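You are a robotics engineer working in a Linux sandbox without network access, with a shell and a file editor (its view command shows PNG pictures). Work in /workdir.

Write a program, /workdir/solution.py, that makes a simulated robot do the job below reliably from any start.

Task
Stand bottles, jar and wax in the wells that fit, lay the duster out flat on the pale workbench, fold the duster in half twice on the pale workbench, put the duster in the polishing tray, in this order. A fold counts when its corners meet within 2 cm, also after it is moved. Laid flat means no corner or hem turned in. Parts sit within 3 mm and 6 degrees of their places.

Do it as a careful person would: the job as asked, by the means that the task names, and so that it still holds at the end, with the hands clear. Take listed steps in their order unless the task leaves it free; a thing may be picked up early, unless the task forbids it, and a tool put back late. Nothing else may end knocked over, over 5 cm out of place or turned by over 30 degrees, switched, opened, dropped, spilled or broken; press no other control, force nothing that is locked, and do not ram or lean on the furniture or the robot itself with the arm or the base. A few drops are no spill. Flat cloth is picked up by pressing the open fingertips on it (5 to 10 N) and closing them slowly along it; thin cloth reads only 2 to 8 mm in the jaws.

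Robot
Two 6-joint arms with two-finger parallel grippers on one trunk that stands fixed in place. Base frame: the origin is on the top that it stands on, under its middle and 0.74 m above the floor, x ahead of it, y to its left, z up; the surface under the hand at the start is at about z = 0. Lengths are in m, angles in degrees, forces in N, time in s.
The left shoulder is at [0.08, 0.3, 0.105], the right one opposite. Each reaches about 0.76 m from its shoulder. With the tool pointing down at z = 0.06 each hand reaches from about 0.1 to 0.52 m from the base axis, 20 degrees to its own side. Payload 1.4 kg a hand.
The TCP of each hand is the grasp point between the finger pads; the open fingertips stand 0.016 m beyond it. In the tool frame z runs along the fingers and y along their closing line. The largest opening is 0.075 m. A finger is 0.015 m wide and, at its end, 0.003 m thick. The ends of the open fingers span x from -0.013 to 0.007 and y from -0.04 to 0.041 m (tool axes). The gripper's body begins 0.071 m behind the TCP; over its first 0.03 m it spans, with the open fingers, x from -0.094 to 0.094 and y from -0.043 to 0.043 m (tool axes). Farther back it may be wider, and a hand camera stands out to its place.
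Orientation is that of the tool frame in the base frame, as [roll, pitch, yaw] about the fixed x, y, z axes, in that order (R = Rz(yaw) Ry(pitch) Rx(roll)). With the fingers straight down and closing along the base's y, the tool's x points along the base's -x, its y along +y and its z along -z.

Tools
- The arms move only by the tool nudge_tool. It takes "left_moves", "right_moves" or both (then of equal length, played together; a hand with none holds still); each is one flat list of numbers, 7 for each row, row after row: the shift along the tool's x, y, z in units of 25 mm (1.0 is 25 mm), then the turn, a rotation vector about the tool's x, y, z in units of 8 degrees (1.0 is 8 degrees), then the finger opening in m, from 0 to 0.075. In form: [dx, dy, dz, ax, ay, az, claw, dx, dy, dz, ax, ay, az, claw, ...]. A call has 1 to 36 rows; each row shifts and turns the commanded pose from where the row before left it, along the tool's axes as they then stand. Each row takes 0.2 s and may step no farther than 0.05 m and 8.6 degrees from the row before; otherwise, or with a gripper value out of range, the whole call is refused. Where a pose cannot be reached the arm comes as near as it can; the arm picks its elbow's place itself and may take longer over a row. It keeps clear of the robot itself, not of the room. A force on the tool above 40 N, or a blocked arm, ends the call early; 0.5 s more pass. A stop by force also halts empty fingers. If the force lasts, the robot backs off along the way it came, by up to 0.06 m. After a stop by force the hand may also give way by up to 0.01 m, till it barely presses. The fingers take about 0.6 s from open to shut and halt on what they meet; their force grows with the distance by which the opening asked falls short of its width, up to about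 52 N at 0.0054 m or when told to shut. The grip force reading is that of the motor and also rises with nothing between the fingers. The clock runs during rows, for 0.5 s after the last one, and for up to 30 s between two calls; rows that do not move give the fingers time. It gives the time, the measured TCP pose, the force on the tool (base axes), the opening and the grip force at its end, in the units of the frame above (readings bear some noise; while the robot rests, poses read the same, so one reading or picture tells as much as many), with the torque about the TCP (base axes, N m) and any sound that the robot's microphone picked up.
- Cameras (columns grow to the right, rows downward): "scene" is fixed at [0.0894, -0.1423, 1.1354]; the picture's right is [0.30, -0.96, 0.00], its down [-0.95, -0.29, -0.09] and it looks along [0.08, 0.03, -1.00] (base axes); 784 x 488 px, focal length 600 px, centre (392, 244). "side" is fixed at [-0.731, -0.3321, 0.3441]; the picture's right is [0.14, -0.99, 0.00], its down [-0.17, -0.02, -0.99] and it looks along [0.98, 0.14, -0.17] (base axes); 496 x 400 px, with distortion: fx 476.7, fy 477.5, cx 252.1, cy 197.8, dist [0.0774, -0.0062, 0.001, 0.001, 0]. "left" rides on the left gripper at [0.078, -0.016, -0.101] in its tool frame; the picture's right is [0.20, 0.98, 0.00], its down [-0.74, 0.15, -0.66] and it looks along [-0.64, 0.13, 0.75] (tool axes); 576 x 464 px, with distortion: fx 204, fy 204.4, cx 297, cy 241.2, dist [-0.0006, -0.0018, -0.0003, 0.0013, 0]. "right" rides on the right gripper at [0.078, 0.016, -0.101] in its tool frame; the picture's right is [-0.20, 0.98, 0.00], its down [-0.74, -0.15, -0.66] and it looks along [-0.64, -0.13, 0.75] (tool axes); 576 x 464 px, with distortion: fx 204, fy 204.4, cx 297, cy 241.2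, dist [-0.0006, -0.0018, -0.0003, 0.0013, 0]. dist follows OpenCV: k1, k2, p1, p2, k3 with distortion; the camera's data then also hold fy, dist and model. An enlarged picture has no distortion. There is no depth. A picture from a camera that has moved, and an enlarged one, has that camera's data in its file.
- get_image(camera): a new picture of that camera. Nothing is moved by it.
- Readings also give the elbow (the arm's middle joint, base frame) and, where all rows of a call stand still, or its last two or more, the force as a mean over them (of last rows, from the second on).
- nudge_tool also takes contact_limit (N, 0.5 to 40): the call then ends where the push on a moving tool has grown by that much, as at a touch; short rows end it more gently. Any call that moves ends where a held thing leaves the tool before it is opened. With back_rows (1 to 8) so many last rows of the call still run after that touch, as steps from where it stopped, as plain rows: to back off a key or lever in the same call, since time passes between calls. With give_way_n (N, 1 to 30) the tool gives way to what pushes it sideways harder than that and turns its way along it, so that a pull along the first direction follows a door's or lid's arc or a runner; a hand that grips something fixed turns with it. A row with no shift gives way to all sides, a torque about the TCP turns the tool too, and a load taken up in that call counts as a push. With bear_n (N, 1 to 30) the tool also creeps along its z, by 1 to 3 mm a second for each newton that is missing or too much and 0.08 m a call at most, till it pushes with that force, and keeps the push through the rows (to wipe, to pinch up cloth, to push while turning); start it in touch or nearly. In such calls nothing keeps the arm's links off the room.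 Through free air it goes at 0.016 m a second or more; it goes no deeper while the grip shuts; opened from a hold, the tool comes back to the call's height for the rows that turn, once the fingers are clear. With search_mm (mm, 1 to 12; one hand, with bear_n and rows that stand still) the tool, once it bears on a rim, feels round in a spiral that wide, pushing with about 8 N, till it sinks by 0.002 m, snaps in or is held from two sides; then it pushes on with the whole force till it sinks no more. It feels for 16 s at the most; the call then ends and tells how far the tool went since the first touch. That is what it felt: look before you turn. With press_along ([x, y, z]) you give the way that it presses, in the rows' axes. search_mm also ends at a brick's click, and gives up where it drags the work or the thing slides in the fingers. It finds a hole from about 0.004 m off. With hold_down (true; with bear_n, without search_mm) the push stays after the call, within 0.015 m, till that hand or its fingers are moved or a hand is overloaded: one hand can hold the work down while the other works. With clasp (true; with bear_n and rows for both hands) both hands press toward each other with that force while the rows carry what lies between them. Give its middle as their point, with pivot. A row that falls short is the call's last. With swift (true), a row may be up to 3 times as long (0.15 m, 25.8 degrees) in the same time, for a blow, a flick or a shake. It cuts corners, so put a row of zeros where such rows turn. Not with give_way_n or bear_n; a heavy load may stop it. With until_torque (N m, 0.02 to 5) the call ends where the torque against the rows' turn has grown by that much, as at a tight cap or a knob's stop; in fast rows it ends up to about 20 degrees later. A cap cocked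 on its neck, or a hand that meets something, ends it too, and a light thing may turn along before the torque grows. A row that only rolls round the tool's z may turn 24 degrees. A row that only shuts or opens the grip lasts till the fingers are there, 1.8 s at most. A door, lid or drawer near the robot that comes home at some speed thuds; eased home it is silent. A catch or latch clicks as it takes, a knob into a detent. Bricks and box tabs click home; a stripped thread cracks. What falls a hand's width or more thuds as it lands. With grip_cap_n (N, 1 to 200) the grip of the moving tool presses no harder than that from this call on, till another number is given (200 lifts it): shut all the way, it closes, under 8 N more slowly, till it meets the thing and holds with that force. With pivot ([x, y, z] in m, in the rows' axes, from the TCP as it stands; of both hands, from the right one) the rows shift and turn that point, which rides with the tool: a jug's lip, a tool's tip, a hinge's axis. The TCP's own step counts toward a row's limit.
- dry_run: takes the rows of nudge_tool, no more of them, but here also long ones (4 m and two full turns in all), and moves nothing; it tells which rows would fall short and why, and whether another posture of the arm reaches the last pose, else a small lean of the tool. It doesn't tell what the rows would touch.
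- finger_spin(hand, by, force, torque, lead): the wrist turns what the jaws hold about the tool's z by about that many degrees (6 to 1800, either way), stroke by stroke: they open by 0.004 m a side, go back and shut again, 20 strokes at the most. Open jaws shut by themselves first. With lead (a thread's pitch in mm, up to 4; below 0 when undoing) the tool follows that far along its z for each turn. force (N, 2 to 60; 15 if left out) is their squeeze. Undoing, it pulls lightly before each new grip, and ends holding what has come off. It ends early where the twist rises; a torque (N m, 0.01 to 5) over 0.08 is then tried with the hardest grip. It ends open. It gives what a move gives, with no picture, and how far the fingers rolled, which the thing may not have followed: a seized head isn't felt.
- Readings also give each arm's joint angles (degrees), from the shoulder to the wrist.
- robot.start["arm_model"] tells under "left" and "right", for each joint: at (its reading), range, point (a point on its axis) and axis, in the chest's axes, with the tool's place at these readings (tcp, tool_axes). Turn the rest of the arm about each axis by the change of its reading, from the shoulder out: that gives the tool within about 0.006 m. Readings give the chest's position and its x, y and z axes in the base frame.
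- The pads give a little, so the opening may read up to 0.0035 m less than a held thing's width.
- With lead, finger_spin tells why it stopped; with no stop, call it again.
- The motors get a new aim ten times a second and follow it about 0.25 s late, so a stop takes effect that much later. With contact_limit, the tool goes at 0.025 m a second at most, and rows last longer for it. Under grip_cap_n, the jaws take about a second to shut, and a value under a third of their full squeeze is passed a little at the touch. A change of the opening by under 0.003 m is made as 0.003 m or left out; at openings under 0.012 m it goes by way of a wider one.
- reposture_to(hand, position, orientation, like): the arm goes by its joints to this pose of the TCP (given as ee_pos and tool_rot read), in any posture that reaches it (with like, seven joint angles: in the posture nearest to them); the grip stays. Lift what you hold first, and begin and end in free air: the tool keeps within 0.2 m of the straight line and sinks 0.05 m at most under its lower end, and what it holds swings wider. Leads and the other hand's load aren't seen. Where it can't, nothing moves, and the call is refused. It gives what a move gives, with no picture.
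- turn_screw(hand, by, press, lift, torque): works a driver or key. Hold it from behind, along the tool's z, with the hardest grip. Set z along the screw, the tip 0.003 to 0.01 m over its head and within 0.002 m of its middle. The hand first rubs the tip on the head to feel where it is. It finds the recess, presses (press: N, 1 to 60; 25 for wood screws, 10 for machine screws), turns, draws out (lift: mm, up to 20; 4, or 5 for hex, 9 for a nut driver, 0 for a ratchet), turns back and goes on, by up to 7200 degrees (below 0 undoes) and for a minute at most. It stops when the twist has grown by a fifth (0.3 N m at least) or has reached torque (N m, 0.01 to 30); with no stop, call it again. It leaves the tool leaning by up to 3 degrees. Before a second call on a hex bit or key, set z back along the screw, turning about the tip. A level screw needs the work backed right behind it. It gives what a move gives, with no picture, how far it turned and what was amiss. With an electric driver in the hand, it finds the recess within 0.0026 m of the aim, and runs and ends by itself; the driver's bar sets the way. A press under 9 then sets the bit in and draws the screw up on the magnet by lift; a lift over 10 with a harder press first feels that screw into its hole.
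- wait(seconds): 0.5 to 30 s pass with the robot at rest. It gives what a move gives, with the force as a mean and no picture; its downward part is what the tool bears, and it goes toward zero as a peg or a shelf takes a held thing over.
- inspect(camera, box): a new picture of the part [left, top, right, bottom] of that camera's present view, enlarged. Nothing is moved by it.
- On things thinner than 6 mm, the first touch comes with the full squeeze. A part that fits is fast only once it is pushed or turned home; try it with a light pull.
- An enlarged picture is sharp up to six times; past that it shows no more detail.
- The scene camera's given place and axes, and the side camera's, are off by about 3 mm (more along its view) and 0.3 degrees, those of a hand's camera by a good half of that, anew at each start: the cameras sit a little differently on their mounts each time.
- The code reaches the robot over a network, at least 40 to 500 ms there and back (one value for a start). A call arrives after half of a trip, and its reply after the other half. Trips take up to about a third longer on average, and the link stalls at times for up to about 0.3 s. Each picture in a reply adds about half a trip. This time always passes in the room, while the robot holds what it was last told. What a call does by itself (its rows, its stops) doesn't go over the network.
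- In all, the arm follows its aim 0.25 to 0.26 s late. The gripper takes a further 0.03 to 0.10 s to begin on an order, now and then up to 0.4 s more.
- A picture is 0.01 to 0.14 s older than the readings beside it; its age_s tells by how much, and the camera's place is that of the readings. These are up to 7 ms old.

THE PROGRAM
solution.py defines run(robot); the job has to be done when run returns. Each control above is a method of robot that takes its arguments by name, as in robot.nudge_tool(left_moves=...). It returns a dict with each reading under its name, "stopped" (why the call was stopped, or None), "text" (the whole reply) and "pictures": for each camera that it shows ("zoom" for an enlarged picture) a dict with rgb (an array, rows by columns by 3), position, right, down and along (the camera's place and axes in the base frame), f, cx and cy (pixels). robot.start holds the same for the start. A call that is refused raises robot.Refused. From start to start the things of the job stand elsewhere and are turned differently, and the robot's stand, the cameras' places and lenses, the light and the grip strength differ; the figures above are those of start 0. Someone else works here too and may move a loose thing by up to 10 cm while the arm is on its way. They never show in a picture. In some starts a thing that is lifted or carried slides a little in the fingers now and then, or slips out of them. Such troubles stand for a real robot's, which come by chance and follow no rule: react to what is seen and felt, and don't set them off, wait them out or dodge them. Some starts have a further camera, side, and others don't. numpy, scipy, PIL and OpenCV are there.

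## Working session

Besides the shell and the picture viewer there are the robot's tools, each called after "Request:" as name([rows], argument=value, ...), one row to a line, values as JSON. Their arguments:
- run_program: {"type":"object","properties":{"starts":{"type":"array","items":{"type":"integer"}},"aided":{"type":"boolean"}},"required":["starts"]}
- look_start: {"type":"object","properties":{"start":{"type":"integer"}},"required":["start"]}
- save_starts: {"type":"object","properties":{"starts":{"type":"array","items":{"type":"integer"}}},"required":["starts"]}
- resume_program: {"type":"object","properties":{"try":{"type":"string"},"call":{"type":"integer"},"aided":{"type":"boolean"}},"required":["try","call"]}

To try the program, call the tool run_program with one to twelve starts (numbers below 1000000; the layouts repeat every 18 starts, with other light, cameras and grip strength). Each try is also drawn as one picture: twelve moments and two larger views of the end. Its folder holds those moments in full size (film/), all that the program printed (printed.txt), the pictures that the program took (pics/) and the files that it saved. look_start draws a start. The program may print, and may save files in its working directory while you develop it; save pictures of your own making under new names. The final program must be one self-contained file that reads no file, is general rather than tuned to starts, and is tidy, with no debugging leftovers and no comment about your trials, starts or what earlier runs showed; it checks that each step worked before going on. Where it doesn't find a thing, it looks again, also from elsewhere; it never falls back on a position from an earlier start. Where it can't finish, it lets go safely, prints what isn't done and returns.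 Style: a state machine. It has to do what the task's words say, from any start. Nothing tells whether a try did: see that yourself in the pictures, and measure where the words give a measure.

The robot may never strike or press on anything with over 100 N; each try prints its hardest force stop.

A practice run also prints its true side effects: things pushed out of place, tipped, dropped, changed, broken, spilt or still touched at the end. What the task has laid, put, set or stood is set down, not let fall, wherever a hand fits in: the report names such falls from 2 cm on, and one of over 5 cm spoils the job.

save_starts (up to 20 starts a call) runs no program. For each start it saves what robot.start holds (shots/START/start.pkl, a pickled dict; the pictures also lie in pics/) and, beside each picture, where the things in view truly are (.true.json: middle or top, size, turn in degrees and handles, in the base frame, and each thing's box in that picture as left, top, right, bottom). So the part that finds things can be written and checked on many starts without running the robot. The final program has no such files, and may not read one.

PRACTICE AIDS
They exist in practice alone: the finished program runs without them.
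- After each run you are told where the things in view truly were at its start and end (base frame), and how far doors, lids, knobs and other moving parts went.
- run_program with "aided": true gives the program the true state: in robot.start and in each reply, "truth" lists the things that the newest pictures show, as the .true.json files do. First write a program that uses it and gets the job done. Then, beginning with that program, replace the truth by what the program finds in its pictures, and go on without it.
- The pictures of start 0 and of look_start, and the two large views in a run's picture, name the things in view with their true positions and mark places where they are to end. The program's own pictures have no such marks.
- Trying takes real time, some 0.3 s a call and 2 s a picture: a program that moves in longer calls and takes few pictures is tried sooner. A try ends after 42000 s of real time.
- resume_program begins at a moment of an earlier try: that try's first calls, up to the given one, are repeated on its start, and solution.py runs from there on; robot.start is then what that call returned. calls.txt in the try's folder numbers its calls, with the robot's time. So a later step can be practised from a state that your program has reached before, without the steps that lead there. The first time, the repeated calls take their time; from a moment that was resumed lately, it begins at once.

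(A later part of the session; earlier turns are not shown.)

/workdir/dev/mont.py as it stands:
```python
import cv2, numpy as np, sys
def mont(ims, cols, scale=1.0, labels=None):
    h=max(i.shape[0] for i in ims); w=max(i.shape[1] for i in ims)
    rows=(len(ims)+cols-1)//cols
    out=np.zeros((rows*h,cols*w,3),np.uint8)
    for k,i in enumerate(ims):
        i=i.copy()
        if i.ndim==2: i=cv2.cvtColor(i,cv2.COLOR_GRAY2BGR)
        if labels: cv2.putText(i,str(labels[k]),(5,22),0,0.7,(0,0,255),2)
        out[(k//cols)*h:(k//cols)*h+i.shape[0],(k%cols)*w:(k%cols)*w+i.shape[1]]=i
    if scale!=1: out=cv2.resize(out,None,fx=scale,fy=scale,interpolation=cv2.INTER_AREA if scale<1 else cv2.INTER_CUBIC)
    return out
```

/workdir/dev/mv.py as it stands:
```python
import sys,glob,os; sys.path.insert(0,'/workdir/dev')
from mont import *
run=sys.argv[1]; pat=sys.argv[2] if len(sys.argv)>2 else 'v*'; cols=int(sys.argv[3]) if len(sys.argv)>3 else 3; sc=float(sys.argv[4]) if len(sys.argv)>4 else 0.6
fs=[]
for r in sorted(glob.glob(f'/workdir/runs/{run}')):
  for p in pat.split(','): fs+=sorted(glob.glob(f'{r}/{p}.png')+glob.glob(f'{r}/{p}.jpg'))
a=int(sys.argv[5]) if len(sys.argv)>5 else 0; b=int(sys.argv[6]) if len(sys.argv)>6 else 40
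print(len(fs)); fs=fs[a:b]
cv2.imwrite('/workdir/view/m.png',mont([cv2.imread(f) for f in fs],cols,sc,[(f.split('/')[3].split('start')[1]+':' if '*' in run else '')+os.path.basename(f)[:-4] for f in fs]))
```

```bash
cd /workdir; wc -l parts/*.py
```

```text
   162 parts/10_base.py
   275 parts/20_arm.py
   322 parts/30_tray.py
   239 parts/40_room.py
   123 parts/50_slide.py
   176 parts/55_wells.py
   191 parts/60_cloth.py
   187 parts/70_hands.py
   174 parts/80_spread.py
   210 parts/85_fold.py
   158 parts/90_job.py
  2217 total
```

Request:
resume_program(try="085_start9", call=330, aided=true)

```text
start 9: the program ran to its end; ended at 780 s after 103 calls; force stops 0; side effects: none; picture: runs/106_start9/film.png
truly, at the start (base frame, m): polishing tray middle [0.243, -0.012, 0.014], turned 29.0 degrees; shellac bottle middle [0.284, 0.028, 0.054], turned 29.0 degrees; oil bottle middle [0.244, -0.119, 0.046], turned 29.0 degrees; pumice jar middle [0.323, -0.065, 0.034], turned 29.0 degrees; wax stick middle [0.201, -0.029, 0.044], turned 29.0 degrees; duster middle [0.294, 0.571, 0.017], its own corners [[0.241, 0.458, 0.001], [0.215, 0.587, 0.001], [0.411, 0.645, 0.001], [0.406, 0.59, 0.001]], 27% lying open; pale workbench top [0.16, 0.345, 0.0], turned -90.0 degrees; polishing tray top [0.26, -0.043, 0.006], turned 29.0 degrees
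truly, at the end (base frame, m): polishing tray middle [0.279, -0.295, 0.014], turned 90.0 degrees; shellac bottle middle [0.162, -0.38, 0.054], turned 61.0 degrees; oil bottle middle [0.162, -0.325, 0.046], turned 78.0 degrees; pumice jar middle [0.162, -0.265, 0.034], turned 86.0 degrees; wax stick middle [0.162, -0.205, 0.044], turned 97.0 degrees; duster middle [0.256, 0.015, 0.004], its own corners [[0.337, 0.087, 0.001], [0.361, 0.063, 0.021], [0.363, 0.091, 0.013], [0.337, 0.081, 0.002]], 28% lying open; pale workbench top [0.16, 0.345, 0.0], turned -90.0 degrees; polishing tray top [0.315, -0.295, 0.006], turned 90.0 degrees
```

```bash
cd /workdir; cut -c1-230 runs/106_start9/log.txt; python3 dev/mv.py 106_start9 'v*side*,v*right*,o*' 5 0.7
```

```text
333 see [[374,205,1],[373,-152,1],[374,-155,4],[374,199,6]] 0.51 top 0.006 share 0.50 [176,356,176,355] stray 4 whole 1 [357, 360, 7, 4, 351, 354]
333 push [('[291,126]', '[-10,90]', -90, 0)]
341 see [[365,291,1],[366,-65,1],[368,-68,4],[365,286,6]] 0.53 top 0.006 share 0.50 [356,173,355,176] stray 4 whole 1 [356, 359, 7, 4, 351, 354]
347   stroked [0.0749, 0.0426] ['[294,341,203]', '[315,-53,-1]'] [[366,287,1],[347,-68,1],[348,-71,2],[366,282,6]] [355, 358, 7, 3, 350, 353]
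349   left [0.0749, 0.0454] ['[294,341,203]', '[312,-55,43]'] [[366,287,1],[363,-67,1],[362,-70,4],[366,282,6]] [354, 357, 7, 4, 349, 352]
349 scoop [323,-67] gather 7
349    slack [(32, '10'), (34, '11')]
356     before 0.0394 [322,-75,28] [[366,287,1],[363,-67,1],[362,-70,4],[366,282,6]]
361     in 0.0394 [321,-38,17] [[366,287,1],[364,-59,1],[360,-63,8],[366,282,6]]
366     shut 0.0 [324,-51,12] [[366,287,1],[370,-63,1],[366,-67,9],[366,282,6]]
369     up 0.0 [323,-51,48] [[366,287,1],[370,-63,1],[366,-67,9],[366,282,6]]
370   up [0.0749, 0.0] ['[293,341,203]', '[323,-51,48]'] [[366,287,1],[370,-63,1],[366,-67,9],[366,282,6]] [350, 354, 7, 9, 345, 349]
376 see [[367,271,1],[368,-86,1],[367,-89,7],[368,265,6]] 0.53 top 0.007 share 0.50 [356,174,356,174] stray 3 whole 1 [357, 360, 7, 6, 351, 354]
384   stroked [0.0749, 0.0374] ['[293,341,203]', '[315,-74,0]'] [[367,267,1],[347,-89,1],[341,-92,2],[368,261,6]] [356, 359, 7, 6, 350, 354]
386   left [0.0749, 0.0378] ['[293,341,203]', '[309,-74,44]'] [[367,267,1],[361,-87,1],[351,-91,2],[368,261,6]] [354, 358, 7, 10, 348, 352]
386 scoop [322,-87] gather 10
386    slack [(31, '-5'), (33, '11')]
392     before 0.0406 [322,-95,28] [[367,267,1],[361,-87,1],[351,-91,2],[368,261,6]]
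397     in 0.0406 [322,-59,16] [[367,267,1],[363,-83,1],[360,-86,4],[368,261,6]]
402     shut 0.0019 [324,-71,12] [[367,267,1],[362,-82,1],[366,-80,25],[368,261,6]]
405     up 0.0019 [322,-72,46] [[367,267,1],[362,-82,37],[364,-79,62],[367,261,5]]
406   up [0.0749, 0.0019] ['[293,341,203]', '[322,-72,46]'] [[367,267,1],[362,-82,37],[364,-79,62],[367,261,5]] [350, 351, 7, 25, 344, 344]
418 M1 [209,-87] 0.0019 [[360,262,1],[359,-90,4],[364,-87,29],[361,255,6]]
418    poses [['yaw   0 roll -10 lean   0', 'yaw   0 roll  50 lean   0'], ['yaw   0 roll -21 lean   0', 'yaw   0 roll  35 lean   0'], ['yaw   0 roll -36 lean   0', 'yaw   0 roll  20 lean   0'], ['yaw   0 roll -51 lean   0', 'yaw  
421   raised [0.0019, 0.0019] ['[206,-174,156]', '[323,-174,163]'] [[340,78,1],[353,-195,153],[360,-166,183],[341,71,5]] [312, 305, 8, 42, 304, 297]
421 ye 74
421    poses [['yaw   0 roll -59 lean   0', 'yaw   1 roll   5 lean  10'], ['yaw   0 roll -58 lean   0', 'yaw   0 roll   3 lean   6'], ['yaw   0 roll -54 lean   0', 'yaw   0 roll   0 lean  -1'], ['yaw   0 roll -52 lean   6', 'yaw  
423   arc [0.0019, 0.0019] ['[207,-31,125]', '[322,-30,129]'] [[340,78,1],[351,-56,129],[361,-22,146],[341,71,5]] [185, 177, 8, 39, 177, 170]
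425   low [0.0019, 0.0019] ['[207,46,30]', '[323,45,35]'] [[340,78,1],[365,33,36],[365,53,51],[341,72,5]] [62, 61, 7, 24, 55, 55]
427   laid [0.0019, 0.0019] ['[208,56,7]', '[324,56,14]'] [[333,80,1],[364,47,20],[365,66,24],[334,73,2]] [49, 41, 7, 19, 43, 38]
429   released [0.0301, 0.0294] ['[205,112,53]', '[327,110,56]'] [[337,87,1],[361,63,21],[363,91,13],[337,81,2]] [39, 28, 6, 29, 35, 29]
433 see [[337,87,1],[361,63,21],[363,91,13],[337,81,2]] 0.28 top 0.024 share 0.26 [176,192,206,151] stray 14 whole 1 [39, 28, 6, 29, 35, 29]
23
```

View /workdir/view/m.png

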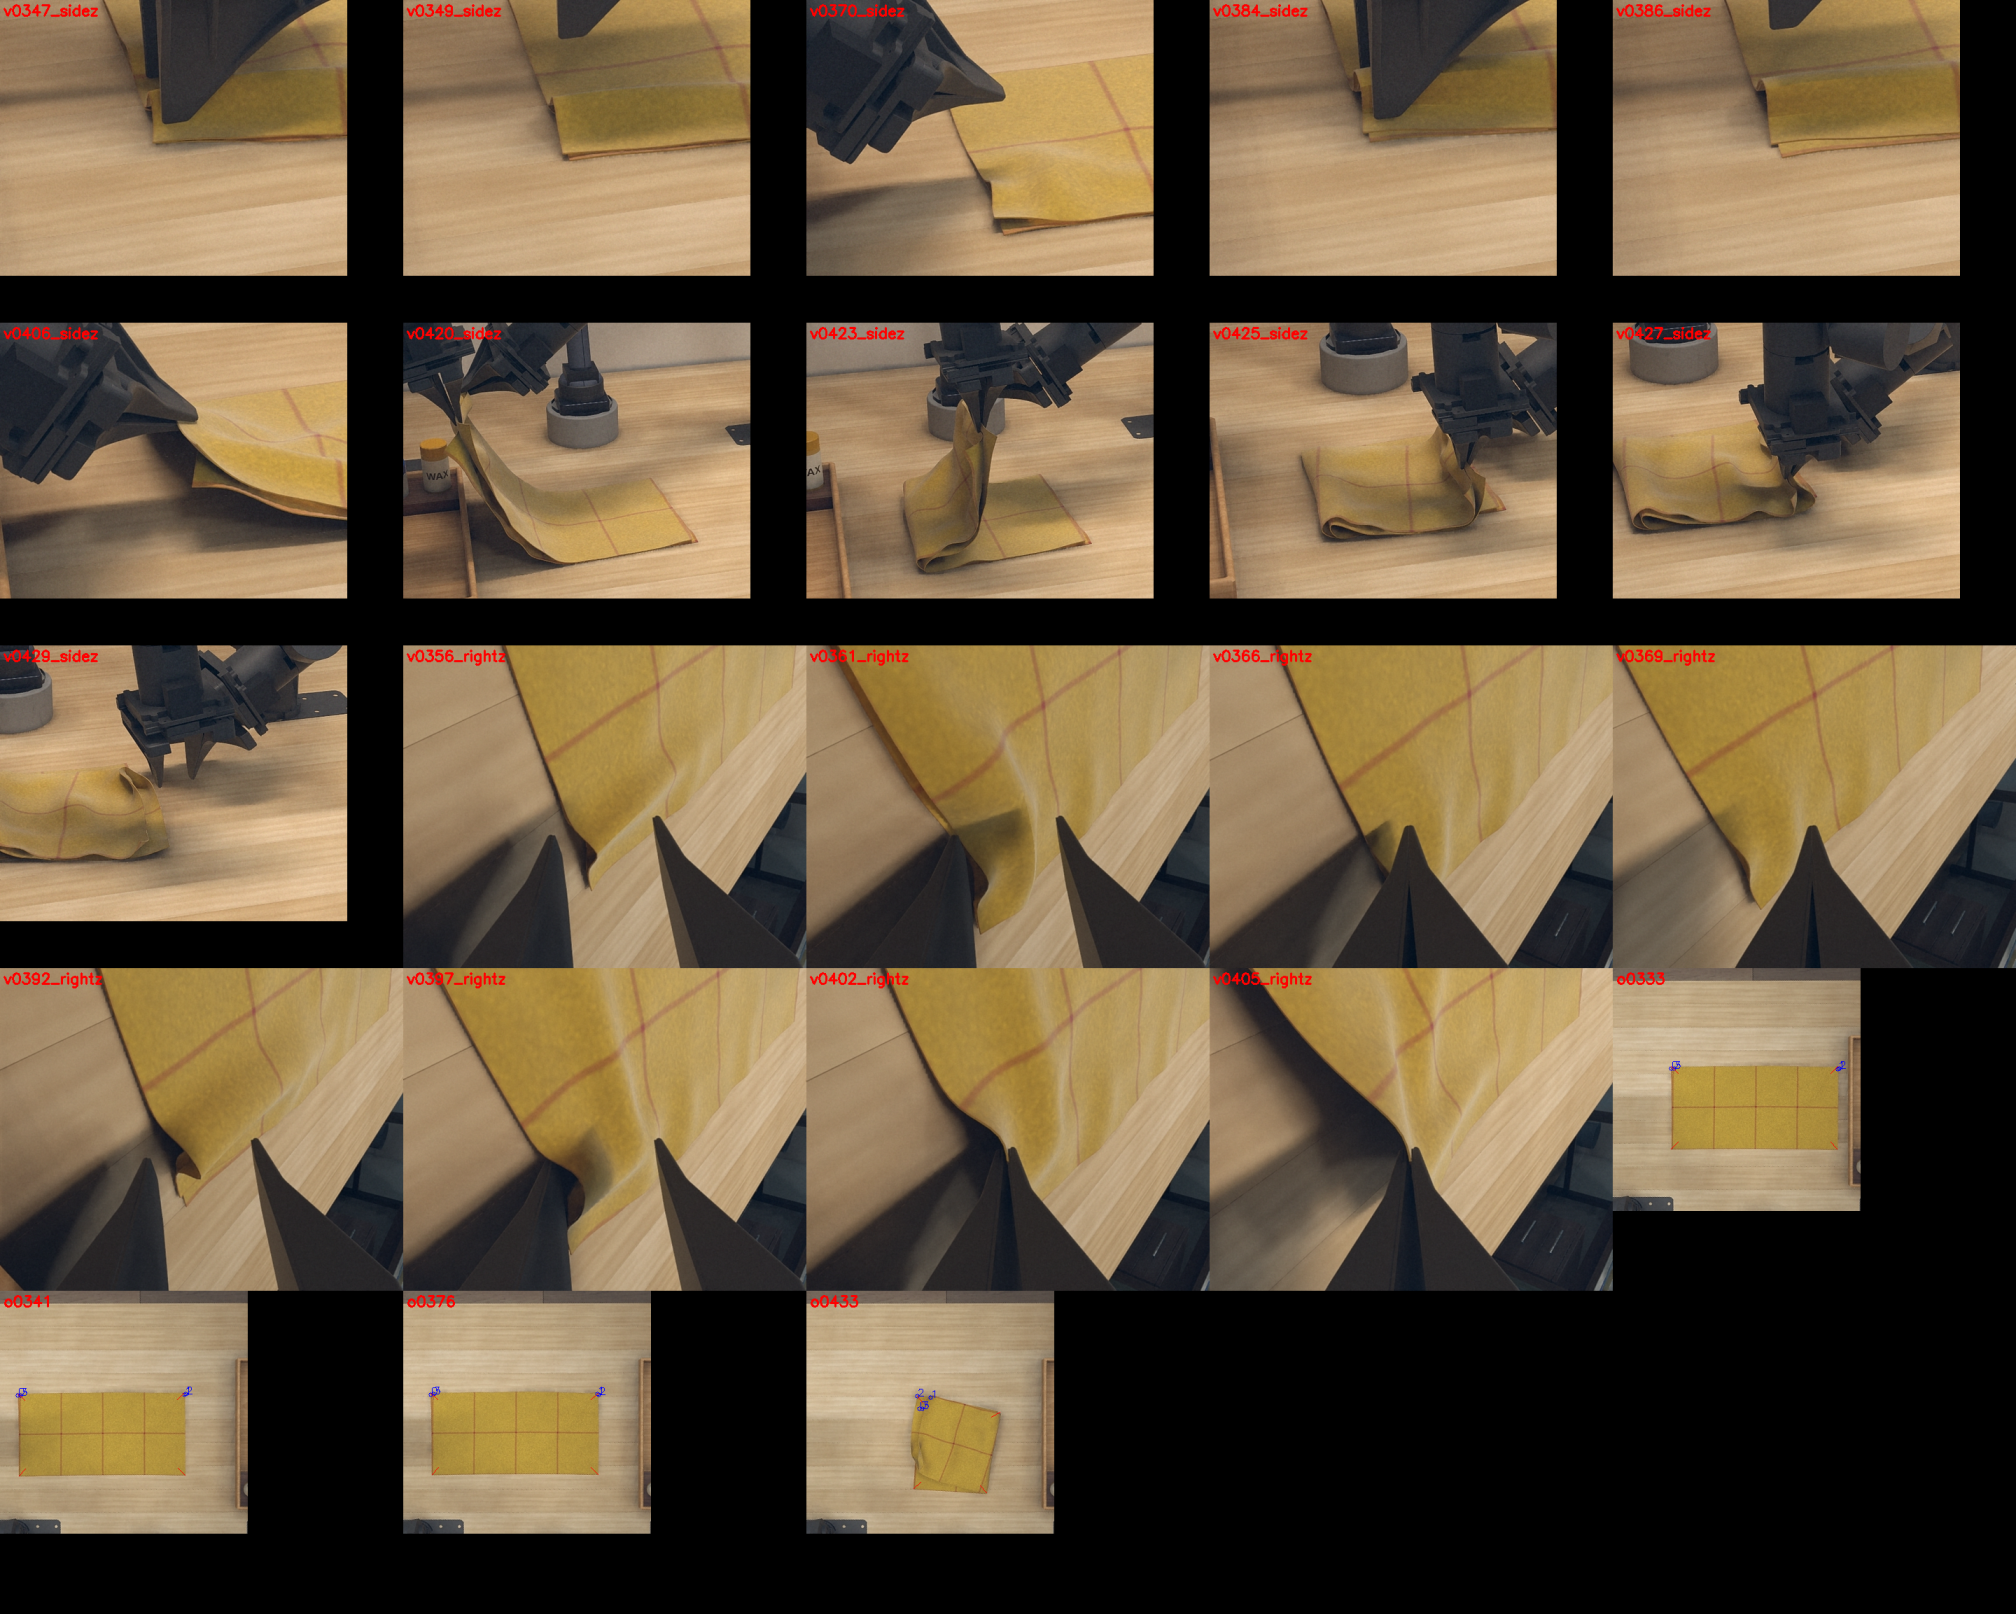

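```bash
cd /workdir
ls runs/106_start9 | tr '\n' ' '; python3 dev/mv.py 106_start9 'v042*,o0433*' 3 1.3; cat dev/f3.py; cat dev/f7.py | head -30
```

```text
calls.txt film film.png log.txt o0333.png o0341.png o0376.png o0433.png pics printed.txt solution.py v0333_scenez.json v0333_scenez.png v0341_scenez.json v0341_scenez.png v0347_sidez.json v0347_sidez.png v0349_sidez.json v0349_sidez.png v0356_rightz.json v0356_rightz.png v0361_rightz.json v0361_rightz.png v0366_rightz.json v0366_rightz.png v0369_rightz.json v0369_rightz.png v0370_sidez.json v0370_sidez.png v0376_scenez.json v0376_scenez.png v0384_sidez.json v0384_sidez.png v0386_sidez.json v0386_sidez.png v0392_rightz.json v0392_rightz.png v0397_rightz.json v0397_rightz.png v0402_rightz.json v0402_rightz.png v0405_rightz.json v0405_rightz.png v0406_sidez.json v0406_sidez.png v0420_sidez.json v0420_sidez.png v0421_scenez.json v0421_scenez.png v0423_sidez.json v0423_sidez.png v0425_sidez.json v0425_sidez.png v0427_sidez.json v0427_sidez.png v0429_sidez.json v0429_sidez.png v0433_scenez.json v0433_scenez.png z0418.png 7
from f2 import *
def epose(place,inward,yaw,depth,w,h,z):
    """inner fingertip depth inside the edge at height z; outer fingertip h higher, w away"""
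    a=np.degrees(np.arcsin(np.clip(h/max(w,0.013),-.6,.6)))
    R=rot(np.cross(vec(inward,0),UP)*-a)@upright(yaw); out=R@upright(yaw).T@vec(-inward,0)
    return vec(place+depth*inward,z)+out*w/2-R@FINGERTIP,R
def zoom(F,arm,tag):
    c=G.rec.r.inspect(camera=arm.name,box=[215,135,385,265]); G.rec.n+=1; im=c['pictures']['zoom']['rgb'][...,::-1].copy(); im=cv2.resize(im,(340,260),interpolation=cv2.INTER_AREA)
    cv2.putText(im,tag+' %.1f'%(1000*arm.reading('width')),(3,14),0,0.45,(255,255,255),1); cv2.imwrite(f'z{G.rec.n:04d}.png',im)
def edge_grip(F,arm,place,inward,depth,profile,force,tag,pics=True,travel=True):
    """profile: [(w,h)] knots; rows 3 mm apart"""
    yaw=min((heading(inward)+s for s in(90,-90)),key=lambda y:abs(wrap(y-arm.bearing(place)))); w0,h0=profile[0]
    P=lambda w,h,z:epose(place,inward,yaw,depth,w,h,z)
    if arm.tip()[2]>0.1: F.room.travel(arm,arm.joints_for(*P(w0,h0,0.05)),w0)
    arm.follow([P(w0,h0,0.024)],step=0.02,width=w0); arm.settle(*P(w0,h0,0.024)); arm.follow([P(w0,h0,0.01)],step=0.008)
    down=(P(w0,h0,0)[1].T@-UP).tolist()
    def press(rows):
        p,R=arm.aimed(); z=p[2]-P(*press.last,0)[0][2]; press.last=rows[-1]
        for _ in range(3):
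            if not F.rig.play([arm],[[arm.joints_for(*P(w,h,z)) for w,h in rows]],[w for w,h in rows],bear_n=force,press_along=down): break
            rows=rows[abs(np.array(rows)[:,0]-arm.reading('width')).argmin():]
    press.last=profile[0]; ws=np.arange(w0,0.0129,-0.0031); hs=np.interp(-ws,[-k[0] for k in profile],[k[1] for k in profile])
    press([profile[0]]*9+[r for r in zip(ws,hs) for _ in range(2)])
    if pics: zoom(F,arm,tag)
    press([(0,hs[-1])]*4); arm.hold(rows=2,grip_cap_n=40)
    arm.follow([P(0,0,0.035)],step=0.01,grip_cap_n=200); zoom(F,arm,tag); log(tag,mm(place),arm.reading('width'))
    return P
def drop(arm,P,w):
    arm.follow([P(0,0,0.008)],step=0.01); arm.hold(w,2); arm.follow([P(0,0,0.035)],step=0.015)
class EdgeGrip:
    def __init__(s,arm,place,inward,depth,profile,lean=0):
        s.arm,s.place,s.inward,s.depth,s.profile=arm,place,inward,depth,profile
        s.yaw=min((heading(inward)+k for k in(90,-90)),key=lambda y:abs(wrap(y-arm.bearing(place)))); s.width=profile[0][0]; s.end=place+depth*inward; s.lean=lean
    def pose(s,w,z,h=None):
        if h is None: h=np.interp(-w,[-k[0] for k in s.profile],[k[1] for k in s.profile])
        a=np.degrees(np.arcsin(h/max(w,0.013))); T=rot(np.cross(vec(s.inward,0),UP)*-a)
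        R=T@upright(s.yaw)@rot_y(s.lean)
        return vec(s.end,z+max(0,-h-0.003))+T@vec(-s.inward,0)*w/2-R@FINGERTIP,R
def scoop(F,g,force,tag,pics=True):
    arm,w0=g.arm,g.width
    if arm.tip()[2]>0.1 or dist(arm.tip()[:2],g.end)>0.06:
        other=F.rig.other(arm); p,R=g.pose(w0,0); at=(p+R@FINGERTIP)[:2]; nb=[Wish(other,other.tip(),other.aimed()[1],give=FIXED)] if other.holding else []
        way=[c[0] for c in grant(F.room,[[Wish(arm,vec(at+[0,arm.side*y],z),R,w0,FREE),*nb] for y,z in([(0,0.05),(0.03,0.07),(0.08,0.09)] if nb else [(0,0.065)])])][::-1]
        F.room.travel(arm,arm.joints_for(*way[0]),w0); arm.follow(way[1:]+[g.pose(w0,0.02)],step=0.015)
    else: arm.follow([g.pose(w0,0.02)],step=0.02,width=w0)
    arm.settle(*g.pose(w0,0.02)); arm.follow([g.pose(w0,0.009)],step=0.008)
    down=(g.pose(w0,0)[1].T@-UP).tolist(); last=[w0]
    def press(ws):
        z=arm.aimed()[0][2]-g.pose(last[0],0)[0][2]; last[0]=ws[-1]
        r=F.rig.play([arm],[[arm.joints_for(*g.pose(w,z)) for w in ws]],ws,bear_n=force,press_along=down)
        if r: log('   stopped',r)
    ws=np.arange(w0,0.0129,-0.0031)
    press([w0]*9+list(np.repeat(ws,2)))
    if pics: zoom(F,arm,tag)
    press([0]*4); arm.hold(rows=2,grip_cap_n=40)
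    arm.follow([g.pose(0,0.022,0)],step=0.01,grip_cap_n=200); zoom(F,arm,tag); log(tag,mm(g.place),arm.reading('width'),mm(corners())); arm.holding=True; arm.attitude=(g.yaw,0)
def side_by_side(F,grips,stations,give=(3,4,14)):
    x=[g.end[0] for g in grips]; mid=np.mean(x); span=dist(grips[0].end,grips[1].end)+0.003
    return grant(F.room,[[Wish(g.arm,vec(mid+np.sign(g.end[0]-mid)*span/2,F.side*y,z),upright(90*np.sign(g.yaw)),w,give) for g in grips] for y,z,w in stations])
def fold2(F,o,prof_m,prof_c,depth_m=0.032,depth_c=0.03,bias=0.0,pk=peek):
    closed,loose=Sheet(o).ends(vec(1,0)); v=unit(loose-closed); off=vec(0,bias*F.side); arms=F.rig.arms
    M=o.edge_from(o.on_check_line(loose-0.01*v,-v)+off,-v); C=o.edge_from(o.on_check_line(closed+0.01*v,v)+off,v); log('M,C',mm(M),mm(C),'mid',mm(loose),mm(closed))
    gm,gc=EdgeGrip(F.near,M,-v,depth_m,prof_m),EdgeGrip(F.far,C,v,depth_c,prof_c); grips=[gm,gc][::F.side]
    y=(M[1]+C[1])/2*F.side; L=0.178
    lift=[(y,z,0) for z in(0.04,0.08,0.13,0.19)]
    out=[(0.1,0.19,0),(0.18,0.19,0),(0.265,0.188,0)]
    lay=[(0.26,0.172,0),(0.17,0.14,0),(0.11,0.095,0),(0.06,0.045,0),(0.025,0.012,0)]
    leave=[(0.025,0.012,0.025),(0.025,0.02,0.025),(0.025,0.035,0.025),(0.025,0.07,0.025)]
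    course=side_by_side(F,grips,lift+out+lay+leave,(3,4,14))
    scoop(F,gm,8,'M'); step_aside(F,gm,gc); scoop(F,gc,8,'C'); x=(M[0]+C[0])/2
    F.hands.run(arms,lines(arms,course[:4]+course[3:4]*3,0.02,7.5)); pk(F,'hang',vec(x,y*F.side),0.12,0.2)
    F.hands.run(arms,lines(arms,course[4:7]+course[6:7]*3,0.025,7.5)); pk(F,'out',vec(x,0.25*F.side),0.12,0.2)
    F.hands.run(arms,lines(arms,course[7:9],0.015,7.5)); pk(F,'touch',vec(x,0.2*F.side),0.12,0.16)
    F.hands.run(arms,lines(arms,course[9:-4],0.02,7.5)); pk(F,'laid',vec(x,0.1*F.side),0.12,0.05)
    F.release(course[-4:],0.025); pk(F,'released',vec(x,0.1*F.side),0.12,0.05)

def step_aside(F,held,nxt,give=(3,3,14)):
    arm=held.arm; best=None
    for w,z in((nxt.width,0.003),(0.013,0.003),(nxt.width,0.012)):
        p,R=nxt.pose(w,z); c=grant(F.room,[[Wish(arm,vec(held.end,0.02),upright(held.yaw),0,give),Wish(nxt.arm,p+R@FINGERTIP,R,w,FIXED)]])[0][0]
        k=np.linalg.norm(rotvec(upright(held.yaw).T@c[1]))
        if best is None or k>best[0]: best=k,c
    log('   aside',ang(best[1][1])); arm.follow([best[1]],step=0.015); arm.settle(*best[1])
from f2 import *
def shot(F,tag,at,size=(0.1,0.12),z=(0,0.3),scene=False):
    rig=F.rig; pts=np.array([vec(at[:2]+np.array([a,b])*size,h) for a in(-1,1) for b in(-1,1) for h in z])
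    if 'side' in G.side: rig.close_up('side',G.side['side'],pts)
    if scene or 'side' not in G.side: rig.close_up('scene',rig.scene,pts)
    log(' ',tag,[float(a.reading('width')) for a in rig.arms],[mm(a.tip()) for a in rig.arms],mm(corners()),gaps())
import f3
DRY='smoke' in sys.modules
def shove(F,o,way):
    m=Sheet(o).middle
    F.hands.push([next(F.hands.pinches(F.near,m+[0,F.side*0.1],-90*F.side,OPEN,way))])
def closed_corner(F,job):
    for k in range(3):
        o=job.look(); C=Sheet(o).corners; inner=C[np.argsort(C[:,0])[:2]]; a,b=inner[np.argsort(inner[:,1]*F.side)]
        along=unit(b-a); inward=toward(heading(along)-90*F.side)
        g=f3.EdgeGrip(F.near,o.edge_from(a+0.016*along,inward)+[0,0.08*DRY],inward,0.032+0.004*k,[(0.041+0.004*k,-0.002),(0.028,-0.002),(0.013,0.001)])
        f3.scoop(F,g,8,'M1',False)
        if F.near.reading('width')>0.001: return g
        F.near.holding=False; F.rig.rise([F.near],0.04)
def lift(F,p,stations):
    for k,(x,y,z,lean) in enumerate(stations):
        F.hands.carry([F.near],[[vec(x,y*F.side,z,-90*F.side,lean)]],0.015); F.near.hold(rows=3)
        shot(F,'lift',F.near.tip()+[0,0.04*F.side,0],z=(0,z+0.03),scene=k>1)
def air_grip(F,lean=60,depth=0.018):
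    arm,H=F.far,F.hands; C=corners(); two=C[np.argsort(np.linalg.norm(C-F.near.tip(),axis=1)+np.abs(C[:,1]-F.near.tip()[1]))[:2]]
    if os.getcwd()=='/tmp/off': two=np.array([F.near.tip()+[0.01,-0.02,-0.16]]*2)
    corner=two.mean(0); up=unit(F.near.tip()-corner); yaw=90*F.side
    R=attitude(yaw,lean); inward=unit(vec(0,F.side,0)-up*up[1]*F.side); goal=corner+0.025*up+depth*inward
    log('air',mm(two),mm(goal))
    def pose(back): return goal-back*R[:,2]-R@FINGERTIP,R
```

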